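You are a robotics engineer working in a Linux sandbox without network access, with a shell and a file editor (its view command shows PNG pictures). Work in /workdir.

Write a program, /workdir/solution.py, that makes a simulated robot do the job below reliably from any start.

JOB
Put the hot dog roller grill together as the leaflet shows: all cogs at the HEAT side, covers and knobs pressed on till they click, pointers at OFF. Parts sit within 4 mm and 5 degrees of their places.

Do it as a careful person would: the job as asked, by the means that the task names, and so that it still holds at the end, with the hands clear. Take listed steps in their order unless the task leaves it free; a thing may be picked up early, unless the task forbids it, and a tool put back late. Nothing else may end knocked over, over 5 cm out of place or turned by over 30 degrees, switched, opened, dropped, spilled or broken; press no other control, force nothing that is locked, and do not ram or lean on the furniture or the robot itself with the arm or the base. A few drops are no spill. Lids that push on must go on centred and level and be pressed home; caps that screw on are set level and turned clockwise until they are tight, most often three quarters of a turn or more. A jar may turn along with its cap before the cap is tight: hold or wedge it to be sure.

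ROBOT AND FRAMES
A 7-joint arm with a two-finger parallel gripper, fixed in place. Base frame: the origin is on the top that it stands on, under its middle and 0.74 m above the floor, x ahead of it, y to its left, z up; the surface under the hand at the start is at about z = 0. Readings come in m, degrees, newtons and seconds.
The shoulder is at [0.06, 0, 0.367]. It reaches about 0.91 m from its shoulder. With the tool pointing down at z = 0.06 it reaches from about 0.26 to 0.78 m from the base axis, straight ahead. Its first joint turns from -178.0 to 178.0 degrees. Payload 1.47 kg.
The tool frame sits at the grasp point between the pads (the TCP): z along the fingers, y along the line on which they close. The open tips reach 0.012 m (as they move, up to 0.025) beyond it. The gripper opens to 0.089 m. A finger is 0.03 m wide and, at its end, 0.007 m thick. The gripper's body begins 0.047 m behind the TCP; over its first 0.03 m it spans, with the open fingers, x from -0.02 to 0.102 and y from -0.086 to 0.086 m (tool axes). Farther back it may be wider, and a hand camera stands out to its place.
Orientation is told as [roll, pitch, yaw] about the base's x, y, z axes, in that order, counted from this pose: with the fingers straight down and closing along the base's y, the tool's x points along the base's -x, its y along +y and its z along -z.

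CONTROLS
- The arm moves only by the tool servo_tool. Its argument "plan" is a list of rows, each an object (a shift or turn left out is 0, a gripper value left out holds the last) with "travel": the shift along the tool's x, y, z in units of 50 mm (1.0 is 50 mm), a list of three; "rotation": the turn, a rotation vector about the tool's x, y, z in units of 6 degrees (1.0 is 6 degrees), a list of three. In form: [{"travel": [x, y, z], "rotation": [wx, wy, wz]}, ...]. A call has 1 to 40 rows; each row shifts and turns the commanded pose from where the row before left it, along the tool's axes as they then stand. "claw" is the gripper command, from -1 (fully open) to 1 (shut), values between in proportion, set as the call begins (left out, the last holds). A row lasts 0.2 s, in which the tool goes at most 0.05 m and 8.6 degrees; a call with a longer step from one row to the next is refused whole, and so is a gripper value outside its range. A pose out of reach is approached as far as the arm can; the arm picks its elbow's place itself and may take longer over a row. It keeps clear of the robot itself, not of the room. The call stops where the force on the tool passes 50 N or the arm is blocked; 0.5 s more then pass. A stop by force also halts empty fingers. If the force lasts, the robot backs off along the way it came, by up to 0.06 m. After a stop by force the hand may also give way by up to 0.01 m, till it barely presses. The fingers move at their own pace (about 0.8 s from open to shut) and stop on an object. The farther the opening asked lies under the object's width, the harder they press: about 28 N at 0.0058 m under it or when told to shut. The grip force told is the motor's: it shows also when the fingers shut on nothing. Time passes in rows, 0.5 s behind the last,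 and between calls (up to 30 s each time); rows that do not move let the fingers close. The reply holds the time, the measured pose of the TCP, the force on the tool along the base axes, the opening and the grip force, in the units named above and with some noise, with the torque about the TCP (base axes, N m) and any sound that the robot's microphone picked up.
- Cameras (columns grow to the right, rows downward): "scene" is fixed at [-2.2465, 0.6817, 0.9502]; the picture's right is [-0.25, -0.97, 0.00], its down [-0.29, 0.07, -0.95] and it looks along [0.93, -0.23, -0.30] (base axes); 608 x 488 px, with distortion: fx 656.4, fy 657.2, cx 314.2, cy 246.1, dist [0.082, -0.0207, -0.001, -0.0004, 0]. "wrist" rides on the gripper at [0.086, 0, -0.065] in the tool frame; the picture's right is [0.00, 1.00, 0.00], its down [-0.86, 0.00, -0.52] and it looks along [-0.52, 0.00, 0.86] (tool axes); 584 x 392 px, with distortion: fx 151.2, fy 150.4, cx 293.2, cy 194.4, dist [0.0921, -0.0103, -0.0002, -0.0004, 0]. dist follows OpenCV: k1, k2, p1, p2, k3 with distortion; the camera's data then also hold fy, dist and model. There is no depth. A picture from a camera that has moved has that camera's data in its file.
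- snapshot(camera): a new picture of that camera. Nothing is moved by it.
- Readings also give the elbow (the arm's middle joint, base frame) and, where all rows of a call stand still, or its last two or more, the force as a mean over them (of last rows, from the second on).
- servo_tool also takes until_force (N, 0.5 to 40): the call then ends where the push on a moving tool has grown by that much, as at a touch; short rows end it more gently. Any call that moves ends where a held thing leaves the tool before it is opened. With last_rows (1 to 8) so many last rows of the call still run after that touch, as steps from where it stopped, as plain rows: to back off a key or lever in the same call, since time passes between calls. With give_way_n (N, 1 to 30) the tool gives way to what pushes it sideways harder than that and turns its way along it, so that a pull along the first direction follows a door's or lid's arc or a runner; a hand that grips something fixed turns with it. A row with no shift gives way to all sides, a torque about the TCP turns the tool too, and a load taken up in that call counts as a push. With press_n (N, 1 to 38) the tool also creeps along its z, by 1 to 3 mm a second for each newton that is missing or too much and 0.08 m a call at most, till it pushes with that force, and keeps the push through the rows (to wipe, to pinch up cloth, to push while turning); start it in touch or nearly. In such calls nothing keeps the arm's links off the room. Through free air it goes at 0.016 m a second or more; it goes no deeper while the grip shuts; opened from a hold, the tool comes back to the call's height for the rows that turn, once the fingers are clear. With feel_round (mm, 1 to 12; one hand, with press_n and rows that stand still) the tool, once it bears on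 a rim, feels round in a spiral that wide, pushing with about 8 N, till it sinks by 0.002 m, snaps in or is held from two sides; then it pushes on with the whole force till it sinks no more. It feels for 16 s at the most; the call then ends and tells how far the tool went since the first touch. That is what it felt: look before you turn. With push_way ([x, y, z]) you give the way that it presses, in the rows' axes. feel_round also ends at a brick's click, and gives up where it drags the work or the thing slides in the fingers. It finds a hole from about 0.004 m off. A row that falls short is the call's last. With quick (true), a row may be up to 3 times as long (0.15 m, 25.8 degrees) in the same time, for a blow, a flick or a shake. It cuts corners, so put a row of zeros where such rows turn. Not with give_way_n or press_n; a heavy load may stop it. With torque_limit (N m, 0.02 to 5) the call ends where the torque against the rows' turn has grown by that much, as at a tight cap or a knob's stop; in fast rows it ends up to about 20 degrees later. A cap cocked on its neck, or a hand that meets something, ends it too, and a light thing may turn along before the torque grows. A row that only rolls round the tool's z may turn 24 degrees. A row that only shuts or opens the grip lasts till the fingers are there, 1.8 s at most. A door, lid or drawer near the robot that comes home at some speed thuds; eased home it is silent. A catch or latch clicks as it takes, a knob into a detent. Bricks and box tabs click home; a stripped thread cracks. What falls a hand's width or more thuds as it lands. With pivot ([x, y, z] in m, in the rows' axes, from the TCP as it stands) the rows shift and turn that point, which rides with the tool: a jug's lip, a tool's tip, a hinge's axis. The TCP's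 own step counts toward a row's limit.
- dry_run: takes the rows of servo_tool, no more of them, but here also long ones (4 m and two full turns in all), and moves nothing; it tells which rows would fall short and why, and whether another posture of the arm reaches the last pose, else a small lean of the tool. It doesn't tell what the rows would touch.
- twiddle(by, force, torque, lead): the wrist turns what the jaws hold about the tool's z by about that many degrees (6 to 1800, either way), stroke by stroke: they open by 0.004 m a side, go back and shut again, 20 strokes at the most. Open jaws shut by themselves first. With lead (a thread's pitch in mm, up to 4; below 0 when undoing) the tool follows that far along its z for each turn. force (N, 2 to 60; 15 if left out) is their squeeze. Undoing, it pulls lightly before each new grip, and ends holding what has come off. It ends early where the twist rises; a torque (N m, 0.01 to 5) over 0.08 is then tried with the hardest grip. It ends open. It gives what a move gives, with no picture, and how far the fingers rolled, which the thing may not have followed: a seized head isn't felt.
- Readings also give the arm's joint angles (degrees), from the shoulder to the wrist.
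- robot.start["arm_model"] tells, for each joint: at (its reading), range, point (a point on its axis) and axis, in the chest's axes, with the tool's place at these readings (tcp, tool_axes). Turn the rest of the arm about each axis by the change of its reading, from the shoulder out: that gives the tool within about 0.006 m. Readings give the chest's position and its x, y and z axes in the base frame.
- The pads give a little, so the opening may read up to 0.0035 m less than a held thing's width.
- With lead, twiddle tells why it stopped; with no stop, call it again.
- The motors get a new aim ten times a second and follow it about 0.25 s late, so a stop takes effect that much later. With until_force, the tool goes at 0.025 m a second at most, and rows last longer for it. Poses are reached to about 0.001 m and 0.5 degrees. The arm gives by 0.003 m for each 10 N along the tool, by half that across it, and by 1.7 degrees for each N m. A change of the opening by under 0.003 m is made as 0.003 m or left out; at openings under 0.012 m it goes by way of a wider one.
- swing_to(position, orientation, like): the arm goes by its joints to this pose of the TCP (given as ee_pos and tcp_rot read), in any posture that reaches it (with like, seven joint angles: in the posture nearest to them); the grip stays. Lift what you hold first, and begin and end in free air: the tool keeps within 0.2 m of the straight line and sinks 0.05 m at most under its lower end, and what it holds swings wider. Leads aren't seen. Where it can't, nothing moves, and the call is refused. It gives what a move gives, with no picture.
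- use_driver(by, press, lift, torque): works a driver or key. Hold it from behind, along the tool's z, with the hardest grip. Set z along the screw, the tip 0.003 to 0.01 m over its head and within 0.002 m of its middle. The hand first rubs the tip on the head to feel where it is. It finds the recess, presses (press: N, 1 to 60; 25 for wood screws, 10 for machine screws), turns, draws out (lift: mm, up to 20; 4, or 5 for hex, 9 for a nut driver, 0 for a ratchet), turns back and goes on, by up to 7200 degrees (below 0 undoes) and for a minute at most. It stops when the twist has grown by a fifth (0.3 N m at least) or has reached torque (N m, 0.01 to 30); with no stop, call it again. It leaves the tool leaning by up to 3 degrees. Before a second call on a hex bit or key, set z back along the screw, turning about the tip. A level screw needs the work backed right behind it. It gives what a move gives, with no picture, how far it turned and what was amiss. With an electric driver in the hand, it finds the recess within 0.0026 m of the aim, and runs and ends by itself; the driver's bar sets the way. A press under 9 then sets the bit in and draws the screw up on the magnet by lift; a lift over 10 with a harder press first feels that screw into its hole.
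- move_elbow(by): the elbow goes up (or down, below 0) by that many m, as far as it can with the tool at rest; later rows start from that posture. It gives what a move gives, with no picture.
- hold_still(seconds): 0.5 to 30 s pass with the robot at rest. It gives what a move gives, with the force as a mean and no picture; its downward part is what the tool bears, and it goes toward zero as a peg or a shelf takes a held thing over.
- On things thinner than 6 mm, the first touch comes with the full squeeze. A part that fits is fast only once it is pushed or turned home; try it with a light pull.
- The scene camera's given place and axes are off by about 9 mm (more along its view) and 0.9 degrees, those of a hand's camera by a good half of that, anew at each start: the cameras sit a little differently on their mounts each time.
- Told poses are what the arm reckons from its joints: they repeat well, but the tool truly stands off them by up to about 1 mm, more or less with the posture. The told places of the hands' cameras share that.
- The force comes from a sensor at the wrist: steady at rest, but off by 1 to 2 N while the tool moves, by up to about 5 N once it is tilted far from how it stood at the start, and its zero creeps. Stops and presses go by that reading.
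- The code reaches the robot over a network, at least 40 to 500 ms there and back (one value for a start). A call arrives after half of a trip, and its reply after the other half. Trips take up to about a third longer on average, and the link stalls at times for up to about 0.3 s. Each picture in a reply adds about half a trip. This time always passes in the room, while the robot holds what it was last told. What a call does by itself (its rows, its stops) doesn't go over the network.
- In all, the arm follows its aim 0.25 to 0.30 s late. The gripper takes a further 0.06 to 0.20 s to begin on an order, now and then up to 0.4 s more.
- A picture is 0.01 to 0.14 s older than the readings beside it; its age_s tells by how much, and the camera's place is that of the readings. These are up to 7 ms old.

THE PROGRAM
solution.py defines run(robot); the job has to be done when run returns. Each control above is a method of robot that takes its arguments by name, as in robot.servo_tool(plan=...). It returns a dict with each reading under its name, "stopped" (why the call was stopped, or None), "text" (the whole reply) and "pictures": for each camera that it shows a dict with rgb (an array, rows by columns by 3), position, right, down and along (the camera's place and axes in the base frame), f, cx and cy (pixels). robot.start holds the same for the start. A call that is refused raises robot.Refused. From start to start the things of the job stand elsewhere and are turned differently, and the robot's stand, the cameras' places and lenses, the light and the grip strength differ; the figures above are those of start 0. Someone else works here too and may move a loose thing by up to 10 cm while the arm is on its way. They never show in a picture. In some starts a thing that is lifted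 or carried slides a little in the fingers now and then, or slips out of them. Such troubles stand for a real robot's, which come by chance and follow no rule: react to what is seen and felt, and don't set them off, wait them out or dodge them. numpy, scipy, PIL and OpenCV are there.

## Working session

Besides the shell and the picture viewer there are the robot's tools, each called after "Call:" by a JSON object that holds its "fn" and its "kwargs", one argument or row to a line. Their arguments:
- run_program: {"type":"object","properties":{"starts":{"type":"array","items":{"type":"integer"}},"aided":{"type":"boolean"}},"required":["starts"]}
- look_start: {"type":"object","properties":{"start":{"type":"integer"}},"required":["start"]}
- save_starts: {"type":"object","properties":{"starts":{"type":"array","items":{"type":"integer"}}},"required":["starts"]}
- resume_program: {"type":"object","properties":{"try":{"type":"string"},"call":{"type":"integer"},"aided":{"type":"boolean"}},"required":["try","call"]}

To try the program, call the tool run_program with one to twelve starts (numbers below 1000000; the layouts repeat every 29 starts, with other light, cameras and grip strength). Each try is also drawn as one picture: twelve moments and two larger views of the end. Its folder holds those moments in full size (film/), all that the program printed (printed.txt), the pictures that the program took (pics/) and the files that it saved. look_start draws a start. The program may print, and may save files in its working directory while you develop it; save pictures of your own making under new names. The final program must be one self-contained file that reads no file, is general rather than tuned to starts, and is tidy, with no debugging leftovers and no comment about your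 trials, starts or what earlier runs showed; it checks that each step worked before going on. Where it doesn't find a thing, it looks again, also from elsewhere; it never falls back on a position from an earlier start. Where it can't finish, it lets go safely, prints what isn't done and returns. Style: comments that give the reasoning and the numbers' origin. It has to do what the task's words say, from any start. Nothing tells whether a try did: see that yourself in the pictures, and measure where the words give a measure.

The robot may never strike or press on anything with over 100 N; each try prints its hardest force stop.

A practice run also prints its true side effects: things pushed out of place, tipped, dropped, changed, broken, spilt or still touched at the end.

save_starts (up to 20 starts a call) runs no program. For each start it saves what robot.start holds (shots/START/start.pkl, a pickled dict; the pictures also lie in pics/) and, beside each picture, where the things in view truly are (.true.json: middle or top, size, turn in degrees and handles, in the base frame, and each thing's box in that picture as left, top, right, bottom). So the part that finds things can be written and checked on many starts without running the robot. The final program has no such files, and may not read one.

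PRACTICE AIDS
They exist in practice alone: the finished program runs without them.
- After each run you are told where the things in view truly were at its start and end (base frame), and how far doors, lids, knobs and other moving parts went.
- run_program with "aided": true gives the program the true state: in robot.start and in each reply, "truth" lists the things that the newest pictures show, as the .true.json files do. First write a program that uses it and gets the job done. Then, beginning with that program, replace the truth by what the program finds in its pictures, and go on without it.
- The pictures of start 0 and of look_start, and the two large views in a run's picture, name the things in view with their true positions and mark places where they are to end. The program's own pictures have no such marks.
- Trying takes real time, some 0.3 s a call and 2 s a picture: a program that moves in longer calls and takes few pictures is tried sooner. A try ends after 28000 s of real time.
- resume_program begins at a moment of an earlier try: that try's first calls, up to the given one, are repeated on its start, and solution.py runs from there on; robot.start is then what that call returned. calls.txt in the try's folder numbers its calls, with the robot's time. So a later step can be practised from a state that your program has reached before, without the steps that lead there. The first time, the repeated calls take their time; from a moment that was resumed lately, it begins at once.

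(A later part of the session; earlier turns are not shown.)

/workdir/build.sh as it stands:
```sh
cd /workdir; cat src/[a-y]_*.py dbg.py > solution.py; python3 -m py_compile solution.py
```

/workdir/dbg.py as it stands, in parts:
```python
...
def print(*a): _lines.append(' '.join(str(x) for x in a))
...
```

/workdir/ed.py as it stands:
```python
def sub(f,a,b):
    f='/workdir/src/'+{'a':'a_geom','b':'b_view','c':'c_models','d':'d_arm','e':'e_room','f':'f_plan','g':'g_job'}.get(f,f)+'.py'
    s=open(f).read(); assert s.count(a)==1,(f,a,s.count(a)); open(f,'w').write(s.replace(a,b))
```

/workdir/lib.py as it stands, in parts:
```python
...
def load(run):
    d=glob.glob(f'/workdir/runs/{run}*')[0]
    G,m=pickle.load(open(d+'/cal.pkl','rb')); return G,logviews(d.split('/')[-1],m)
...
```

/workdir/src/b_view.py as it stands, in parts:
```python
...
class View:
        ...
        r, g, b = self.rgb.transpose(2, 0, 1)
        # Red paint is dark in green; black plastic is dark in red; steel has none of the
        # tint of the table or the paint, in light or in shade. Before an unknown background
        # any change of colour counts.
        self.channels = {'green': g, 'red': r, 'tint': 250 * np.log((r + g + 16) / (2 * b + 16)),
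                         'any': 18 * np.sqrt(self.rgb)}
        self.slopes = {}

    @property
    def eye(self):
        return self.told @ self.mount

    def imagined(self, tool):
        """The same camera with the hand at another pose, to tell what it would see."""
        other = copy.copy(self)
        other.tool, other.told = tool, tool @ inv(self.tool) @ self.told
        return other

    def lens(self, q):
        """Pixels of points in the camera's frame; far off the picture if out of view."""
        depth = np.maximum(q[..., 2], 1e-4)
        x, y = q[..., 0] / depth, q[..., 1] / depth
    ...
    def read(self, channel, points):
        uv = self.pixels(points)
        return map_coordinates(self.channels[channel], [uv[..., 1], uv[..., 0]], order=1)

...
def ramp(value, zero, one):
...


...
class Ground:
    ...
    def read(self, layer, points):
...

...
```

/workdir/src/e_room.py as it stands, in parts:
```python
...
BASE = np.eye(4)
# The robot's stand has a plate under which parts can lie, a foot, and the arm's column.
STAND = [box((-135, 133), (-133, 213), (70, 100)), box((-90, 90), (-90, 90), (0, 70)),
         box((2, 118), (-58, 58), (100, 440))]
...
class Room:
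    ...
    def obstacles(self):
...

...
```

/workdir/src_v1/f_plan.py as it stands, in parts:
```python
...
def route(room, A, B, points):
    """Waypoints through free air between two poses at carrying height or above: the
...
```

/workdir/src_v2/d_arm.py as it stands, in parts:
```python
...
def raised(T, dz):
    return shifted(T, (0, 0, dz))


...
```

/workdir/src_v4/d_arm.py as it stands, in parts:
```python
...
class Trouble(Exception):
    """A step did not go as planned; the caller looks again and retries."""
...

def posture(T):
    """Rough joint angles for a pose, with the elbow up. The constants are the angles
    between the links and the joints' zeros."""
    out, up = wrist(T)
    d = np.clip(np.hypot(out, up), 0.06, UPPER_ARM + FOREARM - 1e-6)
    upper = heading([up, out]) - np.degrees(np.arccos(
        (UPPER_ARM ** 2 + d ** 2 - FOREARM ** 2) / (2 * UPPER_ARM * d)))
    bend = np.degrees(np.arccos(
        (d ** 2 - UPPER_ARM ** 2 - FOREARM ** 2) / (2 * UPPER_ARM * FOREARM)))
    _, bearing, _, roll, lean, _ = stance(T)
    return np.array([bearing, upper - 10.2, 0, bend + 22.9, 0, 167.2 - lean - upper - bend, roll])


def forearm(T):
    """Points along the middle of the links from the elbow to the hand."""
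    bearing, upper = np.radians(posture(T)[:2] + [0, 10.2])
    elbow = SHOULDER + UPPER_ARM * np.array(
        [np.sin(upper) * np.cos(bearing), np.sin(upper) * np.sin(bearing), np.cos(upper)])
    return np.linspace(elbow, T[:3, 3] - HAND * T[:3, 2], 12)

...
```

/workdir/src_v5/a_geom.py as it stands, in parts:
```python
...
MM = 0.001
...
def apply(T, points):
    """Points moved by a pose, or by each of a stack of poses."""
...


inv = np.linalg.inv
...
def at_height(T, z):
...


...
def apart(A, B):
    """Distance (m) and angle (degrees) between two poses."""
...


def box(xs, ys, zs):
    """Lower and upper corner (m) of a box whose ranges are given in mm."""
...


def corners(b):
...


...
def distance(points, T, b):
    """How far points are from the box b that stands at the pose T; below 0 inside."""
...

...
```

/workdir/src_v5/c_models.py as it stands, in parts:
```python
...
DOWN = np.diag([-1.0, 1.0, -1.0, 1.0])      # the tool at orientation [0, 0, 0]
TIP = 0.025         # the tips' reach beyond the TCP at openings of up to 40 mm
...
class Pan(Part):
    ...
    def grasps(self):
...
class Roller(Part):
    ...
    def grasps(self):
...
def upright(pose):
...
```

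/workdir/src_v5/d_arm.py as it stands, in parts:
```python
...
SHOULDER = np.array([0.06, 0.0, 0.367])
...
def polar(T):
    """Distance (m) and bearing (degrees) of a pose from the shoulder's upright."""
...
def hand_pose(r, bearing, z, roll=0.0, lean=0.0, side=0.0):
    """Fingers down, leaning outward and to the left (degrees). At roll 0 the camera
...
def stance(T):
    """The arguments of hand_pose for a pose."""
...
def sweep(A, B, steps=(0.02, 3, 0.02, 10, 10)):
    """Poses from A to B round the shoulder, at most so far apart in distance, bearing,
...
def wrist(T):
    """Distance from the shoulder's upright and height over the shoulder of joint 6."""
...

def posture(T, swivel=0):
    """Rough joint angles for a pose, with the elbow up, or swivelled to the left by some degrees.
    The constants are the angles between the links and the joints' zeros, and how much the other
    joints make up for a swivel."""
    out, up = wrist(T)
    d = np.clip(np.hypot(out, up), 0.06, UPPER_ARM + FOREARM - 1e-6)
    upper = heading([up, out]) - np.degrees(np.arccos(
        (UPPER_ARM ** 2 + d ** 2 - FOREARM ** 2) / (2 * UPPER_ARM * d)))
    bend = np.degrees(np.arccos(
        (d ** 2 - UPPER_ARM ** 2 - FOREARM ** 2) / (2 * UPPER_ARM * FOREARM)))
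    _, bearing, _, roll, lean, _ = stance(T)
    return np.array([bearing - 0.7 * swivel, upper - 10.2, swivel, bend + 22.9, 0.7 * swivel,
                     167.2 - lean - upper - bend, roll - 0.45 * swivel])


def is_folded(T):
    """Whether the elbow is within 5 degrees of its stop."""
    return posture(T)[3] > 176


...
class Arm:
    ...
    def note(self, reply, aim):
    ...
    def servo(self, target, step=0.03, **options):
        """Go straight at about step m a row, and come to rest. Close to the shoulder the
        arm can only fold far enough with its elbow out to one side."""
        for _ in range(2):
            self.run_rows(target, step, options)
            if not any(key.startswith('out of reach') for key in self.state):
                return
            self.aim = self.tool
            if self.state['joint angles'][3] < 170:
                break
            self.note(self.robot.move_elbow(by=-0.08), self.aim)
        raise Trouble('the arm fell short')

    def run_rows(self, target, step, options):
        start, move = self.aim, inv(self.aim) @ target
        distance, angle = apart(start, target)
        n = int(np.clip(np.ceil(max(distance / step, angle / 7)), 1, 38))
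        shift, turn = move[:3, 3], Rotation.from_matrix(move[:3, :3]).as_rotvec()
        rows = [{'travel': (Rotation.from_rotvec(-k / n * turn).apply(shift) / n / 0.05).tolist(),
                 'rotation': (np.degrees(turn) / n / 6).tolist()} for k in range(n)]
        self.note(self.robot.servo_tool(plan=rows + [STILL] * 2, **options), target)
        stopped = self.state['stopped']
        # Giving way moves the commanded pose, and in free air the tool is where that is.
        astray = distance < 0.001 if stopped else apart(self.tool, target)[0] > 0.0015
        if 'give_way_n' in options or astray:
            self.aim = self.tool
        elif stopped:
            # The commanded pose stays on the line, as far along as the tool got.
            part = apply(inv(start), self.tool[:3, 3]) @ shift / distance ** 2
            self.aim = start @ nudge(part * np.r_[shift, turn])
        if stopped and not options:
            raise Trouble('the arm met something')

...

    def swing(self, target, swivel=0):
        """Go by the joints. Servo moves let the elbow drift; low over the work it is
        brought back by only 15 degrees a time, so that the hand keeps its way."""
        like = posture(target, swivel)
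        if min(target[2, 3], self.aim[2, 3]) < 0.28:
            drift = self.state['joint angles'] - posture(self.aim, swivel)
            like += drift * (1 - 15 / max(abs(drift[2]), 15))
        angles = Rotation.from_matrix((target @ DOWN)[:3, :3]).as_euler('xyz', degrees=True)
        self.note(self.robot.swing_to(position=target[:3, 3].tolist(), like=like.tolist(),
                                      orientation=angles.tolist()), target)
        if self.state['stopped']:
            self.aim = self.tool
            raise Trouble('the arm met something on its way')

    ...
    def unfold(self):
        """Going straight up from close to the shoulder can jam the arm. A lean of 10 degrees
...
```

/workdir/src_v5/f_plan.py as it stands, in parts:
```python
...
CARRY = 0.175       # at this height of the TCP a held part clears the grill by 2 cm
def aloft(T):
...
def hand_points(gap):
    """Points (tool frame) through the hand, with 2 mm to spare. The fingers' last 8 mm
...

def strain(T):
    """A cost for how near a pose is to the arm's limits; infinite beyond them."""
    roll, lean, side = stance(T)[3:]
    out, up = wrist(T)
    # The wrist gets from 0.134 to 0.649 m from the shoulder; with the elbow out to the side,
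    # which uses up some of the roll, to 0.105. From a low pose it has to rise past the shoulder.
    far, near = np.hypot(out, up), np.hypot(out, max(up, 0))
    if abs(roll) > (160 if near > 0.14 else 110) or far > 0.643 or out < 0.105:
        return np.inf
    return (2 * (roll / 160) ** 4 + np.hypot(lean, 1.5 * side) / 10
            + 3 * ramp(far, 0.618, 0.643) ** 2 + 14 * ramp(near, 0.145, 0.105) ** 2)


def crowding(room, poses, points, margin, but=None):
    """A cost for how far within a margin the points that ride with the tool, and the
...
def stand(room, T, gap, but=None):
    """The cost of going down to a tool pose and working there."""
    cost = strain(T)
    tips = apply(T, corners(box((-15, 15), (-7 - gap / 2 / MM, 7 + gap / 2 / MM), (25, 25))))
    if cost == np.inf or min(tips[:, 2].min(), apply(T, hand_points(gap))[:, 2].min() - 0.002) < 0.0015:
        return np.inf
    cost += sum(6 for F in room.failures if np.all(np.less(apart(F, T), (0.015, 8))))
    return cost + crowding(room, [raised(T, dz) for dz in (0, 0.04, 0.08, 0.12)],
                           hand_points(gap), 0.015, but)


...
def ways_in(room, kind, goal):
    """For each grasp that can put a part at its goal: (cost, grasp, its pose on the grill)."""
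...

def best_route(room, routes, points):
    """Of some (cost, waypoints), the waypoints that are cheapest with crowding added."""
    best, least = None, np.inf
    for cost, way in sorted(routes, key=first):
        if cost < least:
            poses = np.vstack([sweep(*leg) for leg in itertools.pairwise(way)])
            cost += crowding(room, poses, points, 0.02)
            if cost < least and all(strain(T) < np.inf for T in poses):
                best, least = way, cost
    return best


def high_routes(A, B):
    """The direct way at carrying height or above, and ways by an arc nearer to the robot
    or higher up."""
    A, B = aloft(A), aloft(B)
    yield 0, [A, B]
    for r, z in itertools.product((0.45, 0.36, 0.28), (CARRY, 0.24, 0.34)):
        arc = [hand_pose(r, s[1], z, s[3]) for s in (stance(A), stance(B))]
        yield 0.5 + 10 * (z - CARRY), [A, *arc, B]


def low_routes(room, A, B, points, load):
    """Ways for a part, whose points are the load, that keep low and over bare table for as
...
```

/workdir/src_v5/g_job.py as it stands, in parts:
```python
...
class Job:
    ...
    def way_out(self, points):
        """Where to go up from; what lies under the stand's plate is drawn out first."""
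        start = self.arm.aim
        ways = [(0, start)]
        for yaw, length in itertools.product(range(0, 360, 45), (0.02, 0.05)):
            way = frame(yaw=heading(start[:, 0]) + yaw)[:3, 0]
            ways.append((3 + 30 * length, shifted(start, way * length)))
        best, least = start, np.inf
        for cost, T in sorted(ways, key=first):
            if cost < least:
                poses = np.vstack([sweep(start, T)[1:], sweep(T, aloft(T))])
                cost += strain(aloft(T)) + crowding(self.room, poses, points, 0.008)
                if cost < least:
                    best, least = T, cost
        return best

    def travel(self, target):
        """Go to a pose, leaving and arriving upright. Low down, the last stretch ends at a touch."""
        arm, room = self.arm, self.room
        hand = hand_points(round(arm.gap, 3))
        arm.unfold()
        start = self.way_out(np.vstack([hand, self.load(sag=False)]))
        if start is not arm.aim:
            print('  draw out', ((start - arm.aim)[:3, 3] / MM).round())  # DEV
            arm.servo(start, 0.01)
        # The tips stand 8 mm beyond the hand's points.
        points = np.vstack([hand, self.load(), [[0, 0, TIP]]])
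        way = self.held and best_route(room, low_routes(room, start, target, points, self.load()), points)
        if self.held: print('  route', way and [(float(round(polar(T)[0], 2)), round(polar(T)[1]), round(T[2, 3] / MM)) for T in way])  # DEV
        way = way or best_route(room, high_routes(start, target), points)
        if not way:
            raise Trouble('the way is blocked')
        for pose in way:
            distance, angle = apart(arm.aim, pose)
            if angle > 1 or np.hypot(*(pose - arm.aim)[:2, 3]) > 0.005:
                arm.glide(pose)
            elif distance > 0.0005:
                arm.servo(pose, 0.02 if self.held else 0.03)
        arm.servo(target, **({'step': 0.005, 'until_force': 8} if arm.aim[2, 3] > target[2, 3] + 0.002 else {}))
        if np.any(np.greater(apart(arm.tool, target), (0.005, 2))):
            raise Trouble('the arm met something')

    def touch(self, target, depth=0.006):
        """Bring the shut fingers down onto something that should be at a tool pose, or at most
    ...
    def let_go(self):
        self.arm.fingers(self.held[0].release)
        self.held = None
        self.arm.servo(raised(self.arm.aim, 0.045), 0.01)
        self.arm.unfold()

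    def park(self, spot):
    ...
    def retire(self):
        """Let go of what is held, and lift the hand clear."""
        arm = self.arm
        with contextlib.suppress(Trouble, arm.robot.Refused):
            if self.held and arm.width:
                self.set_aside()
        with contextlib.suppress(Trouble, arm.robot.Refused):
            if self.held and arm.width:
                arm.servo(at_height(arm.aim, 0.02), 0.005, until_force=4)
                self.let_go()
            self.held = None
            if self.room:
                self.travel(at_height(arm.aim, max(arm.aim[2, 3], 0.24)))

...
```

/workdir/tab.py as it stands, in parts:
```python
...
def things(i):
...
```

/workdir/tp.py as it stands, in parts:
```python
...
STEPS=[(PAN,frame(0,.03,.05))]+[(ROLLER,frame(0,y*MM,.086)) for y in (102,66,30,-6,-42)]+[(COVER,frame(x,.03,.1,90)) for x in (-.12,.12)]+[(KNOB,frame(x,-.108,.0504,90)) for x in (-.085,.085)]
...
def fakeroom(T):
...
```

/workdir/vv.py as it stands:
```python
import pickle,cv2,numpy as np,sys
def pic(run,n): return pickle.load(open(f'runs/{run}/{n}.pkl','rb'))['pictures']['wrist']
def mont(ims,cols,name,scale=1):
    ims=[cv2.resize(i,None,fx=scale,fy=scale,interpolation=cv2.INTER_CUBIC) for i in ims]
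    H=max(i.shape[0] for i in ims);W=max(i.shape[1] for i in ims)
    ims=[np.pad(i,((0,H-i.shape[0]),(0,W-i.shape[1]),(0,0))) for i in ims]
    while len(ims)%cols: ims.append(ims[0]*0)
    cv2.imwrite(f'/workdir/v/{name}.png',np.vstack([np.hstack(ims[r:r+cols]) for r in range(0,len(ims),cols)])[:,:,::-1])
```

```bash
cd /workdir && cat lib.py | head -40; cat > t45.py <<'EOF'
from lib import *
H=hand_points(0.044)
def d(T):
    P=apply(T,H); o=[distance(P,BASE,b).min() for b in STAND]
    cyl=np.hypot(*(P[P[:,2]>0.1][:,:2]-SHOULDER[:2]).T).min()
    return np.round(np.r_[o,cyl]*1000).astype(int)
res={(-7,0):[None,10,9,None,11,None],(18,0):[None,10,None,None,6,7],(41,0):[9,4,4,5,5,6],(-50,0):[4,4,4,5,5,6]}
for (b,roll),rows in res.items():
    A=hand_pose(0.135,b,0.14,roll,-5)
    for (rr,ll),row in zip(((0.15,0),(0.135,0),(0.125,-6),(0.115,-12),(0.106,-15),(0.106,-19)),rows):
        P=hand_pose(rr,b,0.14,roll,ll); n=int(np.ceil(max(apart(A,P)[0]/0.01,apart(A,P)[1]/4,1)))
        m=int(np.ceil(0.07/0.01-1e-9))
        if row is None: print(b,rr,ll,'ok to .07',d(at_height(P,0.07)),'top',d(P))
        else:
            k=row-n; z=0.14-0.01*k
            print(b,rr,ll,'fails at z',round(z,3),d(at_height(P,z)),'last ok',d(at_height(P,z+0.01)))
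print('roll -80', d(hand_pose(0.1395,-22,0.175,-80,-4.4)))
for rr,ll,ok in ((0.105,0,0),(0.12,0,0),(0.135,0,1),(0.105,-8,0),(0.125,-8,1)): print('roll -30',rr,ll,ok,d(hand_pose(rr,-22,0.11,-30,ll)))
EOF
python3 t45.py; grep -n -B3 -A3 "force on the tool passed\|passed" runs/039_start164/trace.txt | cut -c1-250 | head -50
```

```text
import glob,pickle,sys,os
for _f in sorted(glob.glob('/workdir/src/[a-y]_*.py')): exec(compile(open(_f).read(),_f,'exec'))
from vv import mont
def toolpose(r):
    T=np.eye(4); T[:3,:3]=Rotation.from_euler('xyz',r['tcp_rot'],degrees=True).as_matrix()@np.diag([-1.,1,-1]); T[:3,3]=r['ee_pos']; return T
def oldview(run,n,mount):
    d=pickle.load(open(f'/workdir/runs/{run}/{n}.pkl','rb'))
    v=View(d['pictures']['wrist'],toolpose(d['last']),d['last']['finger_gap'],mount); v.info=d; return v
def draw(v,model,pose,screens=(),S=3,reach=2,im=None):
    if im is None: im=cv2.resize(v.rgb,None,fx=S,fy=S,interpolation=cv2.INTER_CUBIC).clip(0,255).astype(np.uint8)
    for ch,P,n in visible_edges(v,model,pose,screens):
        uv=v.pixels(apply(pose,P))
        o,w=find_edges(v,ch,uv,n,reach)
        for u,oo,ww in zip(uv,o,w):
            c=(0,0,255) if ww<0.15 else ((0,255,0) if abs(oo)<0.7 else (255,0,255))
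            cv2.circle(im,tuple(((u+.5)*S*8-4).astype(int)),8,c,-1,cv2.LINE_AA,3)
    return im
def ortho(v,T,O,ex,ey,w,h,res,step=10,lab=''):
    O=np.array(O,float); ex=np.array(ex,float); ey=np.array(ey,float)
    a=(np.arange(int(w/res))+.5)*res; b=(np.arange(int(h/res))+.5)*res
    u=v.pixels(apply(T,(O+a[None,:,None]*ex+b[:,None,None]*ey)*MM)).astype(np.float32)
    im=cv2.remap(v.rgb,u[...,0],u[...,1],cv2.INTER_CUBIC).clip(0,255).astype(np.uint8); ov=im.copy()
    a0=O@np.abs(ex); b0=O@np.abs(ey); sa=ex.sum(); sb=ey.sum()
    for t in range(-300,300,step):
        x=int((t-a0)*sa/res); y=int((t-b0)*sb/res)
        for I in (im,ov):
            if 0<=x<im.shape[1]: cv2.putText(I,str(t),(x+1,10),0,0.33,(0,255,255))
            if 0<=y<im.shape[0]: cv2.putText(I,str(t),(0,y-1),0,0.33,(0,255,255))
        if 0<=x<im.shape[1]: cv2.line(ov,(x,0),(x,9999),(0,255,255),1)
        if 0<=y<im.shape[0]: cv2.line(ov,(0,y),(9999,y),(0,255,255),1)
    im=cv2.addWeighted(im,0.75,ov,0.25,0); cv2.putText(im,lab,(30,28),0,0.5,(255,255,0))
    return im
def logviews(run,mount):
    L=pickle.load(open(glob.glob(f'/workdir/runs/{run}*/log.pkl')[0],'rb')); V={}; last=L[0][2]
    for i,(n,k,o) in enumerate(L):
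        if isinstance(o,dict) and 'ee_pos' in o: last=o
        if n in('snapshot','start'):
            V[i]=View(o['pictures']['wrist'],toolpose(last),last['finger_gap'],mount); V[i].truth=o.get('truth')
    return V
def u8(v): return v.rgb.astype(np.uint8)
-7 0.15 0 ok to .07 [50 98 29 90] top [ 62 113  29  90]
-7 0.135 0 fails at z 0.06 [33 83 14 75] last ok [36 84 14 75]
-7 0.125 -6 fails at z 0.06 [28 74 13 74] last ok [31 74 13 74]
-7 0.115 -12 ok to .07 [22 62 12 74] top [33 84 12 74]
-7 0.106 -15 fails at z 0.06 [14 53  8 70] last ok [13 53  8 70]
-7 0.106 -19 ok to .07 [13 52 15 76] top [30 78 15 76]
18 0.15 0 ok to .07 [34 86 21 90] top [ 52 104  21  90]
18 0.135 0 fails at z 0.06 [18 69  7 75] last ok [20 72  7 75]
18 0.125 -6 ok to .07 [14 63  6 74] top [32 84  6 74]
18 0.115 -12 ok to .07 [ 9 53  6 74] top [28 77  6 74]
18 0.106 -15 fails at z 0.11 [ 1 52  2 70] last ok [ 7 57  2 70]
18 0.106 -19 fails at z 0.11 [ 0 52  8 76] last ok [ 9 58  8 76]
41 0.15 0 fails at z 0.07 [ 3 54  8 90] last ok [ 3 55  8 90]
41 0.135 0 fails at z 0.12 [ 3 54 -4 75] last ok [13 60 -4 75]
41 0.125 -6 fails at z 0.12 [ 3 47 -4 74] last ok [13 55 -4 74]
41 0.115 -12 fails at z 0.12 [ 3 43 -5 74] last ok [11 52 -5 74]
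41 0.106 -15 fails at z 0.12 [ 0 41 -8 70] last ok [10 50 -8 70]
41 0.106 -19 fails at z 0.12 [-1 42 -3 76] last ok [ 9 51 -3 76]
-50 0.15 0 fails at z 0.12 [ 3 57  8 90] last ok [13 64  8 90]
-50 0.135 0 fails at z 0.12 [ 3 46 -5 75] last ok [13 54 -5 75]
-50 0.125 -6 fails at z 0.12 [ 2 40 -5 74] last ok [12 49 -5 74]
-50 0.115 -12 fails at z 0.12 [ 0 38 -6 74] last ok [10 48 -6 74]
-50 0.106 -15 fails at z 0.12 [ 0 36 -8 70] last ok [10 46 -8 70]
-50 0.106 -19 fails at z 0.12 [-1 36 -4 76] last ok [ 9 46 -4 76]
roll -80 [ 64 111   6  69]
roll -30 0.105 0 0 [  5  54 -23  45]
roll -30 0.12 0 0 [19 66 -9 59]
roll -30 0.135 0 1 [33 80  5 74]
roll -30 0.105 -8 0 [  3  54 -12  56]
roll -30 0.125 -8 1 [22 70  7 76]
487-  #358 servo plan=3 t620 [210.4 25.9 131.3] [0.0 -17.2 140.4] F[-0.5 -0.2 -0.1] M[0.05 -0.07 -0.02] g30.0 q[20 -34 -33 181 -12 44 43]  
488-  #359 servo plan=30 until=6 give_=2 t626 [210.3 25.3 82.4] [0.1 -17.3 140.3] F[-1.2 -0.1 1.2] M[-0.01 -0.04 -0.01] g30.0 q[37 -12 -45 180 2 23 31] stopped in row 27: TOUCH 
489-  touch at [0.1 0.  1.1] 0.4
490:  #360 servo plan=10 press=14 push_=[0.29737487407778607, -0.0016663711060199843, 0.9547593453193103] give_=3 t628 [210.4 25.1 79.0] [0.1 -16.4 140.0] F[-4.7 -0.6 8.2] M[-0.16 -0.50 -0.10] g30.0 q[39 -11 -45 181 4 21 31] stopped in row 7: the for
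491:  #361 servo plan=10 press=20 push_=[0.28234145684287637, -0.0016743178915673979, 0.9593125134216898] give_=3 t629 [210.7 25.1 78.0] [0.0 -15.0 139.1] F[-5.9 -1.0 9.2] M[-0.15 -0.47 -0.20] g30.4 q[38 -11 -44 182 3 18 33] stopped in row 3: the for
492:  #362 servo plan=10 press=26 push_=[0.2588190451025207, 1.3877787807814457e-17, 0.9659258262890681] give_=3 t629 [211.0 25.0 78.0] [-0.2 -14.7 139.0] F[-1.7 -1.5 2.0] M[-0.03 -0.16 -0.05] g30.4 q[37 -11 -44 182 3 18 33] stopped in row 1: the for
493-  #363 servo plan=1 claw=0.1 t630 [210.9 24.9 77.9] [0.2 -14.6 138.8] F[-3.1 -1.5 3.9] M[0.01 -0.31 -0.10] g40.5 q[37 -11 -43 182 3 18 34]  {'heard': 'snap', 'stops so far': '3, the hardest at 54 N'}
494-  #364 servo plan=7 t631 [210.9 25.0 78.0] [0.2 -14.6 138.8] F[-3.0 -1.2 3.9] M[-0.02 -0.30 -0.10] g40.5 q[37 -11 -43 182 3 18 34]  {'out of reach, approached as far as the arm can': 'row 1 (row 1: joint 4 at its end (1 is at the shoulder); short
495-  #365 move_ by=-0.08 t632 [210.9 25.0 78.0] [0.2 -14.6 138.8] F[-3.0 -1.3 3.9] M[0.00 -0.31 -0.11] g40.5 q[37 -11 -43 182 3 18 34]  {'out of reach, approached as far as the arm can': 'row 1', 'stops so far': '3, the hardest at 54 N'}
```

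```bash
cd /workdir && cp -r src src_v6 && cat > /tmp/p.py <<'EOF'
from ed import sub
sub('d','''def posture(T, swivel=0):
    """Rough joint angles for a pose, with the elbow up, or swivelled to the left by some degrees.
    The constants are the angles between the links and the joints' zeros, and how much the other
    joints make up for a swivel."""''','''def posture(T):
    """Rough joint angles for a pose in the arm's usual posture, with the elbow up.
    The constants are the angles between the links and the joints' zeros."""''')
sub('d','''    return np.array([bearing - 0.7 * swivel, upper - 10.2, swivel, bend + 22.9, 0.7 * swivel,
                     167.2 - lean - upper - bend, roll - 0.45 * swivel])


def is_folded(T):
    """Whether the elbow is within 5 degrees of its stop."""
    return posture(T)[3] > 176
''','''    return np.array([bearing, upper - 10.2, 0, bend + 22.9, 0, 167.2 - lean - upper - bend, roll])


def gate(bearing, roll):
    """A pose at which the wrist can be flipped. Joint 6 then lies outward of the tool's axis,
    which lets the hand come 7 cm closer to the robot. On the way between the two postures the
    tool strays least here: 6 cm outward, 4 cm sideways and 3 cm down."""
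    return hand_pose(0.34, bearing, 0.21, roll, 20)
''')
sub('d','''    @property
    def down(self):''','''    @property
    def flipped(self):
        return bool(abs(self.state['joint angles'][4]) > 90)

    @property
    def down(self):''')
sub('d','''        """Go straight at about step m a row, and come to rest. Close to the shoulder the
        arm can only fold far enough with its elbow out to one side."""
        for _ in range(2):
            self.run_rows(target, step, options)
            if not any(key.startswith('out of reach') for key in self.state):
                return
            self.aim = self.tool
            if self.state['joint angles'][3] < 170:
                break
            self.note(self.robot.move_elbow(by=-0.08), self.aim)
        raise Trouble('the arm fell short')

    def run_rows(self, target, step, options):
''','''        """Go straight at about step m a row, and come to rest."""
''')
sub('d','''        stopped = self.state['stopped']
        # Giving''','''        if any(key.startswith('out of reach') for key in self.state):
            self.aim = self.tool
            raise Trouble('the arm fell short')
        stopped = self.state['stopped']
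        # Giving''')
i=open('src/d_arm.py').read(); k=i.index('    def swing(self, target, swivel=0):')
i=i[:k]+'''    def swing(self, target, like):
        angles = Rotation.from_matrix((target @ DOWN)[:3, :3]).as_euler('xyz', degrees=True)
        self.note(self.robot.swing_to(position=target[:3, 3].tolist(), like=np.asarray(like).tolist(),
                                      orientation=angles.tolist()), target)
        if self.state['stopped']:
            self.aim = self.tool
            raise Trouble('the arm met something on its way')

    def flip_wrist(self):
        """At a gate, change to the other posture. Flipped, the elbow is out to the left, and the
        arm's model gives these joint angles."""
        _, bearing, _, roll, _, _ = stance(self.aim)
        self.swing(self.aim, posture(self.aim) if self.flipped
                   else [bearing + 88, 28, -108, 148, -118, -38, roll + 113])

    def glide(self, target):
        """Go round the shoulder through free air. Servo moves let the elbow drift, so it goes by
        swings, in steps so short that they sag by under 1 cm, or half of that with a part.
        Swings keep 5 degrees off the elbow's stop at 181, which servo moves don't."""
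        steps = (0.08, 30, 0.13, 45, 15) if self.width or self.flipped else (0.13, 50, 0.13, 110, 25)
        for pose in sweep(self.aim, target, steps)[1:]:
            like = posture(pose)
            if like[3] < 176 and not self.flipped:
                if min(pose[2, 3], self.aim[2, 3]) < 0.28:
                    # Low over the work the elbow comes back by only 15 degrees a time.
                    drift = self.state['joint angles'] - posture(self.aim)
                    like += drift * (1 - 15 / max(abs(drift[2]), 15))
                with contextlib.suppress(self.robot.Refused):
                    self.swing(pose, like)
                    continue
            self.servo(pose)
'''
open('src/d_arm.py','w').write(i)

sub('e','''# The robot's stand has a plate under which parts can lie, a foot, and the arm's column.
STAND = [box((-135, 133), (-133, 213), (70, 100)),''','''# The robot's stand has a plate under which parts can lie, here with the 4 mm by which the
# arm's own guard keeps the hand off it, a foot, and the arm's column.
STAND = [box((-139, 137), (-137, 217), (68, 102)),''')

sub('f','''def strain(T):
    """A cost for how near a pose is to the arm's limits; infinite beyond them."""
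    roll, lean, side = stance(T)[3:]
    out, up = wrist(T)
    # The wrist gets from 0.134 to 0.649 m from the shoulder; with the elbow out to the side,
    # which uses up some of the roll, to 0.105. From a low pose it has to rise past the shoulder.
    far, near = np.hypot(out, up), np.hypot(out, max(up, 0))
    if abs(roll) > (160 if near > 0.14 else 110) or far > 0.643 or out < 0.105:
        return np.inf
    return (2 * (roll / 160) ** 4 + np.hypot(lean, 1.5 * side) / 10
            + 3 * ramp(far, 0.618, 0.643) ** 2 + 14 * ramp(near, 0.145, 0.105) ** 2)
''','''def strains(T):
    """Costs for how near a pose is to the arm's limits, in its usual posture and with the
    wrist flipped; infinite beyond them."""
    r, bearing, z, roll, lean, side = stance(T)
    out, up = wrist(T)
    cost = 2 * (roll / 160) ** 4 + np.hypot(lean, 1.5 * side) / 10
    usual = flipped = np.inf
    # Joint 6 gets from 0.134 to 0.649 m from the shoulder, past which it rises from a low pose.
    far, near = np.hypot(out, up), np.hypot(out, max(up, 0))
    if abs(roll) < 160 and near > 0.136 and far < 0.643:
        usual = cost + 3 * ramp(far, 0.618, 0.643) ** 2 + 9 * ramp(near, 0.156, 0.136) ** 2
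    # Flipping uses up most of the range of joints 1 and 7 to one side. The forearm meets the
    # column if the tool's axis passes it at under 0.135 m.
    if -150 < roll < 40 and bearing < 50 and r < 0.5 and z < 0.22 and np.hypot(lean, side) < 21 and out > 0.06:
        flipped = cost + 4 + 5 * ramp(out, 0.085, 0.06) ** 2 + 3 * ramp(roll, 20, 40)
    return usual, flipped


def strain(T):
    """The same for the usual posture alone."""
    return strains(T)[0]
''')
sub('f','''    cost = strain(T)
    tips = apply(T, corners(box((-15, 15), (-7 - gap / 2 / MM, 7 + gap / 2 / MM), (25, 25))))
    if cost == np.inf or min(tips[:, 2].min(), apply(T, hand_points(gap))[:, 2].min() - 0.002) < 0.0015:
        return np.inf
''','''    cost, hand = min(strains(T)), apply(T, hand_points(gap))
    tips = apply(T, corners(box((-15, 15), (-7 - gap / 2 / MM, 7 + gap / 2 / MM), (25, 25))))
    # The arm's own guard keeps the hand 70 mm from the shoulder's upright.
    inmost = np.linalg.norm(hand[:, :2] - SHOULDER[:2], axis=1).min()
    if cost == np.inf or inmost < 0.072 or min(tips[:, 2].min(), hand[:, 2].min() - 0.002) < 0.0015:
        return np.inf
    cost += 6 * ramp(inmost, 0.08, 0.072) ** 2
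''')
sub('f','''def best_route(room, routes, points):
    """Of some (cost, waypoints), the waypoints that are cheapest with crowding added."""
    best, least = None, np.inf
    for cost, way in sorted(routes, key=first):
        if cost < least:
            poses = np.vstack([sweep(*leg) for leg in itertools.pairwise(way)])
            cost += crowding(room, poses, points, 0.02)
            if cost < least and all(strain(T) < np.inf for T in poses):
                best, least = way, cost
    return best
''','''def best_gate(room, inner, points):
    """The gate with the most room near a pose that has the wrist flipped."""
    _, bearing, _, roll, _, _ = stance(inner)

    def cost(turn):
        strayed = [hand_pose(r, bearing + turn + more, 0.18, roll, 20) for r in (0.34, 0.4) for more in (-7, 7)]
        return abs(turn) / 30 + crowding(room, strayed, points, 0.03)

    turn = min((turn for turn in range(-60, 61, 15) if bearing + turn < 55), key=cost)
    if cost(turn) == np.inf:
        raise Trouble('there is no room to flip the wrist')
    return gate(bearing + turn, roll)


def best_route(room, routes, points, flipped):
    """Of some (cost, waypoints), the waypoints that are cheapest with crowding added. One that
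    passes the limits above is a last resort: they keep a little inside the arm's true ones."""
    best, least = None, np.inf
    for cost, way in sorted(routes, key=first):
        if cost < least:
            poses = np.vstack([sweep(*leg) for leg in itertools.pairwise(way)])
            cost += crowding(room, poses, points, 0.02)
        if cost < least:
            cost += 100 * sum(strains(T)[flipped] == np.inf for T in poses)
        if cost < least:
            best, least = way, cost
    if not best:
        raise Trouble('the way is blocked')
    return best
''')
sub('f','''    """The direct way at carrying height or above, and ways by an arc nearer to the robot
    or higher up."""
    A, B = aloft(A), aloft(B)
    yield 0, [A, B]
''','''    """The direct way at carrying height or above, and ways by an arc nearer to the robot
    or higher up. They cost more than any low route."""
    A, B = aloft(A), aloft(B)
    yield 60, [A, B]
''')
sub('f','''        yield 0.5 + 10 * (z - CARRY), [A, *arc, B]''','''        yield 60.5 + 10 * (z - CARRY), [A, *arc, B]''')

sub('g','''                cost += strain(aloft(T)) + crowding''','''                cost += min(strains(aloft(T))[self.arm.flipped], 20) + crowding''')
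sub('g','''        """Go to a pose, leaving and arriving upright. Low down, the last stretch ends at a touch."""
        arm, room = self.arm, self.room
        hand = hand_points(round(arm.gap, 3))
        arm.unfold()
''','''        """Go to a pose, in the posture that suits it; a change of posture counts 1."""
        arm = self.arm
        costs = strains(target)
        if costs[not arm.flipped] + 1 < costs[arm.flipped]:
            points = np.vstack([hand_points(round(arm.gap, 3)), self.load(), [[0, 0, TIP]]])
            self.go(best_gate(self.room, arm.aim if arm.flipped else target, points))
            arm.flip_wrist()
        self.go(target)

    def go(self, target):
        """Leave and arrive upright. Low down, the last stretch ends at a touch."""
        arm, room = self.arm, self.room
        hand = hand_points(round(arm.gap, 3))
''')
sub('g','''        way = self.held and best_route(room, low_routes(room, start, target, points, self.load()), points)
''','''        routes = list(high_routes(start, target))
        if self.held and not arm.flipped:
            routes += low_routes(room, start, target, points, self.load())
        way = best_route(room, routes, points, arm.flipped)
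''')
sub('g','''        way = way or best_route(room, high_routes(start, target), points)
        if not way:
            raise Trouble('the way is blocked')
''','')
sub('g','''        self.arm.servo(raised(self.arm.aim, 0.045), 0.01)
        self.arm.unfold()
''','''        self.arm.servo(raised(self.arm.aim, 0.045), 0.01)
''')
sub('g','''                self.travel(at_height(arm.aim, max(arm.aim[2, 3], 0.24)))''','''                r, bearing = polar(arm.aim)
                self.travel(hand_pose(np.clip(r, 0.3, 0.55), bearing, 0.24))''')
EOF
python3 /tmp/p.py && sh build.sh; cat tp.py; grep -n "def ramp" -A4 src/b_view.py
```

```text
from lib import *
from tab import things
import time
STEPS=[(PAN,frame(0,.03,.05))]+[(ROLLER,frame(0,y*MM,.086)) for y in (102,66,30,-6,-42)]+[(COVER,frame(x,.03,.1,90)) for x in (-.12,.12)]+[(KNOB,frame(x,-.108,.0504,90)) for x in (-.085,.085)]
class FakeGround(Ground):
    def __init__(s,T):
        s.cell=0.004; s.origin=np.array([0.25,0])-0.9; a=np.arange(-0.9,0.9,0.004); x,y=np.meshgrid(0.25+a,a,indexing='ij'); s.points=np.dstack([x,y,0*x+0.01])
        s.bare=np.ones(x.shape,bool)
        for t in T:
            h=np.array(t['size'])/2; s.bare&=distance(s.points,frame(*t['centre'][:2],0.01,t['yaw']),np.array([-h,h]))>0
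        s.bare&=distance(s.points,frame(z=-0.07),STAND[0])>0
def fakeroom(T):
    room=Room.__new__(Room); room.ground=FakeGround(T); room.table=(frame(),np.array([[-1.,-1,-1],[1,1,1]]))
    g=[t for t in T if t['name']=='roller grill'][0]; room.grill=frame(*g['centre'][:2],0,g['yaw'])
    l=[t for t in T if t['name']=='grill leaflet']
    room.leaflet=(frame(*l[0]['centre'][:2],0,l[0]['yaw']) if l else room.grill@(frame(0,0.28) if g['yaw']>-130 else frame(yaw=90)@frame(0,0.28)))@LEAFLET_FACE
    room.loose=[tpose(t) for t in T if tpose(t)[0]]; room.placed=[]; room.failures=[]; room.mirages=[]
    return room
if __name__=='__main__':
  for i in map(int,sys.argv[1:]):
    T=things(i)
    if not any(t['name']=='roller grill' for t in T): print(i,'no grill'); continue
    room=fakeroom(T); s=f'{i}:'; t0=time.time()
    for kind,goal in STEPS:
        ways=ways_in(room,kind,goal)
        c=[(best_way(room,kind,p,ways),p) for k,p in room.loose if k is kind]
        if not c: s+=f' [{kind.name[-4:]} none {len(ways)}]'; room.placed.append((kind,goal)); continue
        (cost,g,end),p=min(c,key=lambda w:w[0][0])
        if cost==np.inf:
            try: m=next_move(room,kind,p,ways); g,spot=m.grasp,m.end; room.forget(p); s+=f' [{kind.name[-4:]} {m.how} {stance(p@g)[[0,4,5]].round(2)} {polar(spot)[0]:.2f} then {best_way(room,kind,spot,ways)[0]:.1f}]'; B=spot@g; end=goal
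            except Trouble as e: s+=f' [{kind.name[-4:]} FAIL {len(ways)}]'; room.loose=[l for l in room.loose if l[1] is not p]; continue
        else: s+=f' {cost:.1f}'+(f'<{stance(p@g)[4]:.0f},{stance(p@g)[5]:.0f};{stance(room.grill@end@g)[4]:.0f},{stance(room.grill@end@g)[5]:.0f},z{g[2,3]*1000:.0f}>' if cost>9 else ''); B=room.grill@end@g
        room.loose=[l for l in room.loose if l[1] is not p]
        A=p@g; pts=np.vstack([hand_points(kind.width),apply(inv(g),filled(kind.bulk,0.02))])
        load=apply(inv(g),filled(kind.bulk-np.outer([1,0],[0,0,kind.sag]),0.02)); pts=np.vstack([pts,load]); A=raised(A,0.02); B=raised(B,kind.hover)
        w=best_route(room,low_routes(room,A,B,pts,load),pts)
        if w: pass
        else: s+='(HIGH)' if best_route(room,high_routes(A,B),pts) else '(BLOCKED)'
        room.placed.append((kind,end))
    print(s,f'{time.time()-t0:.0f}s',flush=True)
225:def ramp(value, zero, one):
226-    return np.clip((value - zero) / (one - zero), 0, 1)
227-
228-
229-def hues(view):
```

```bash
cd /workdir && cat > /tmp/p.py <<'EOF'
from ed import sub
sub('f','''    def cost(turn):
        strayed = [hand_pose(r, bearing + turn + more, 0.18, roll, 20) for r in (0.34, 0.4) for more in (-7, 7)]
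        return abs(turn) / 30 + crowding(room, strayed, points, 0.03)

    turn = min((turn for turn in range(-60, 61, 15) if bearing + turn < 55), key=cost)
    if cost(turn) == np.inf:
        raise Trouble('there is no room to flip the wrist')
    return gate(bearing + turn, roll)
''','''    def cost(at):
        strayed = [hand_pose(r, at + turn, 0.18, roll, 20) for r in (0.34, 0.4) for turn in (-7, 7)]
        return abs(at - bearing) / 30 + crowding(room, strayed, points, 0.03)

    best = min(np.minimum(bearing + np.arange(-60, 61, 15), 49), key=cost)
    if cost(best) == np.inf:
        raise Trouble('there is no room to flip the wrist')
    return gate(best, roll)
''')
sub('g','''        arm = self.arm
        self.touch(pose @ move.grasp)
''','''        arm = self.arm
        self.room.failures.append(pose @ move.grasp)    # for the case that it stays put
        self.touch(pose @ move.grasp)
''')
sub('g','''        good = down = np.all(np.less(apart(pose, place), (0.003, 3)))''','''        good = down = np.all(np.less(apart(pose, place), (0.003, 3.8)))''')
sub('g','''        self.focus = spot
        self.travel(raised(spot @ inv(grip), 0.035))
''','''        self.focus = spot
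        # Should the way there fail, the next try takes another spot.
        self.room.failures.append(spot @ inv(grip))
        self.travel(raised(spot @ inv(grip), 0.035))
        self.room.failures.pop()
''')
EOF
python3 /tmp/p.py; sh build.sh; cat > t46.py <<'EOF'
from tp import *
for i in map(int,sys.argv[1:]):
    T=things(i); room=fakeroom(T); s=f'{i}:'; room.loose=[]
    for kind,goal in STEPS:
        ways=ways_in(room,kind,goal)
        if not ways: s+=f' [{kind.name[-4:]} NONE]'; room.placed.append((kind,goal)); continue
        c,g,end=ways[0]; B=room.grill@end@g; u,f=strains(B); st=stance(B)
        if c>4.5 or f<u: s+=f' [{kind.name[-4:]} {c:.1f} {"FLIP" if f<u else "usual"} r{st[0]:.3f} b{st[1]:.0f} roll{st[3]:.0f} lean{st[4]:.0f},{st[5]:.0f} out{wrist(B)[0]:.3f} n{len(ways)}]'
        room.placed.append((kind,goal))
    print(s,flush=True)
EOF
(python3 t46.py $(seq 0 2 28) > /tmp/a.txt 2>&1 & python3 t46.py $(seq 1 2 28) > /tmp/b.txt 2>&1; wait); cat /tmp/a.txt /tmp/b.txt | sort -n
```

```text
0:
1: [knob 6.9 FLIP r0.171 b-56 roll-55 lean0,0 out0.095 n64]
2:
3:
4: [knob 12.7 FLIP r0.120 b18 roll18 lean-11,4 out0.095 n13]
5: [knob 6.1 FLIP r0.140 b-6 roll-54 lean-4,-5 out0.081 n138]
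6: [ller 4.6 usual r0.223 b2 roll86 lean-5,-0 out0.169 n32] [ller 7.6 FLIP r0.186 b11 roll-85 lean0,0 out0.110 n12] [knob 7.3 FLIP r0.148 b41 roll20 lean-6,2 out0.097 n63] [knob 5.3 FLIP r0.149 b-30 roll9 lean-6,1 out0.099 n168]
7:
8: [knob 4.3 FLIP r0.163 b-33 roll-36 lean0,0 out0.087 n258]
9: [ller 4.6 usual r0.217 b-40 roll50 lean-4,-3 out0.158 n24] [knob 18.5 FLIP r0.113 b-21 roll-21 lean-16,-6 out0.109 n2]
10:
11:
12: [ller 4.6 usual r0.224 b37 roll-52 lean-4,3 out0.166 n24] [knob 11.2 FLIP r0.121 b16 roll12 lean-12,3 out0.097 n16]
13: [knob 5.2 FLIP r0.156 b23 roll22 lean0,0 out0.080 n276]
14:
15:
16:
17: [ller 4.5 usual r0.226 b14 roll-72 lean0,0 out0.150 n32] [knob 4.9 FLIP r0.153 b-16 roll-2 lean0,0 out0.077 n221]
18:
19: [knob 5.6 FLIP r0.148 b12 roll17 lean0,0 out0.072 n219]
20:
21:
22: [knob 4.3 FLIP r0.164 b-31 roll-38 lean0,0 out0.088 n260]
23:
24:
25:
26: [knob 7.7 FLIP r0.155 b-49 roll-50 lean-4,-5 out0.097 n32]
27: [knob 4.4 FLIP r0.158 b-45 roll-43 lean0,0 out0.082 n118]
28:
```

```bash
cd /workdir && cat > t47.py <<'EOF'
from tp import *
i=int(sys.argv[1]); T=things(i); room=fakeroom(T); room.loose=[]
room.placed=STEPS[:8]
for kind,goal in STEPS[8:]:
    if polar(room.grill@goal)[0]>0.13: continue
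    out=[]
    for g,c in kind.grasps():
        B=room.grill@goal@g; P=np.vstack([apply(raised(B,dz),hand_points(kind.release)) for dz in (0,.04,.08,.12)])
        gaps=[distance(P,Tt,b).min() for Tt,b in room.obstacles()]
        inm=np.linalg.norm(P[:,:2]-SHOULDER[:2],axis=1).min()
        st=stance(B); out.append((min(min(gaps),inm-0.072),st.round(3)[[0,2,3,4,5]],np.round(np.array(gaps)*1000).astype(int)[:7],round(inm*1000,1),np.round(strains(B),1),round(stand(room,B,kind.release),1)))
    for o in sorted(out,key=lambda o:-o[0])[:14]: print(round(o[0]*1000,1),*o[1:])
EOF
python3 t47.py 9; python3 t47.py 4 | head -5
```

```text
1.0 [  0.113   0.081 -20.798 -15.892  -6.036] [ 11   3 117   9  56  14 184] 74.6 [inf 5.8] 19.1
1.0 [  0.113   0.085 -20.798 -15.892  -6.036] [ 15   6 118   9  56  14 186] 74.6 [inf 5.8] 15.8
-0.3 [  0.112   0.081 -16.225 -14.403  -4.191] [ 11   4 116   6  53   8 188] 71.7 [inf 5.6] inf
-0.3 [  0.112   0.086 -16.225 -14.403  -4.191] [ 15   4 116   6  53   8 190] 71.7 [inf 5.6] inf
-0.7 [  0.113   0.085 -20.65  -17.779  -6.7  ] [ 14   3 117   9  57  18 182] 78.7 [inf  6.] inf
-1.0 [  0.113   0.081 -20.65  -17.779  -6.7  ] [ 10  -1 117   9  56  18 180] 78.7 [inf  6.] inf
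-1.4 [  0.112   0.081 -20.951 -14.008  -5.364] [ 11   6 117   9  56  10 188] 70.6 [inf 5.6] inf
-1.4 [  0.112   0.086 -20.951 -14.008  -5.364] [ 15   7 118   9  56  10 191] 70.6 [inf 5.6] inf
-1.9 [  0.113   0.081 -16.106 -16.333  -4.716] [ 11   3 115   7  54  12 184] 75.9 [inf 5.8] inf
-1.9 [  0.113   0.085 -16.106 -16.333  -4.716] [ 15   3 116   7  54  12 186] 75.9 [inf 5.8] inf
-2.2 [  0.112   0.086 -11.505 -14.699  -2.992] [ 15   1 115   4  51   7 190] 73.2 [inf 5.5] inf
-2.2 [  0.112   0.086  -6.789 -14.895  -1.773] [ 15   1 115   2  49   6 190] 75.0 [inf 5.5] inf
-2.2 [  0.112   0.086  -2.077 -14.99   -0.544] [ 15   0 116   0  47   5 192] 75.6 [inf 5.5] inf
-2.3 [  0.112   0.086   2.635 -14.984   0.69 ] [ 15  -2 116  -2  45   4 194] 75.5 [inf 5.5] inf
2.7 [  0.12    0.08   18.286 -11.394   3.765] [ 11 116   6  19  66  15 196] 74.7 [inf 5.3] 12.7
2.7 [  0.12    0.086  18.286 -11.394   3.765] [ 16 117   6  19  66  15 199] 74.7 [inf 5.3] 11.9
1.5 [  0.12    0.086  23.083 -11.039   4.705] [ 16 118   9  17  64  13 200] 74.0 [inf 5.8] 13.1
1.1 [  0.12    0.086  32.701 -10.098   6.483] [ 16 122  13  12  59  11 199] 74.1 [inf 7.3] 14.6
1.1 [  0.12    0.086  27.888 -10.606   5.613] [ 16 120  11  14  61  12 200] 73.8 [inf 6.5] 14.1
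```

```bash
cd /workdir && python3 - <<'EOF'
from ed import sub
sub('f','inmost < 0.072 or','inmost < 0.07 or')
sub('f','6 * ramp(inmost, 0.08, 0.072) ** 2','9 * ramp(inmost, 0.08, 0.07) ** 2')
EOF
sh build.sh
```

```text
(no output)
```

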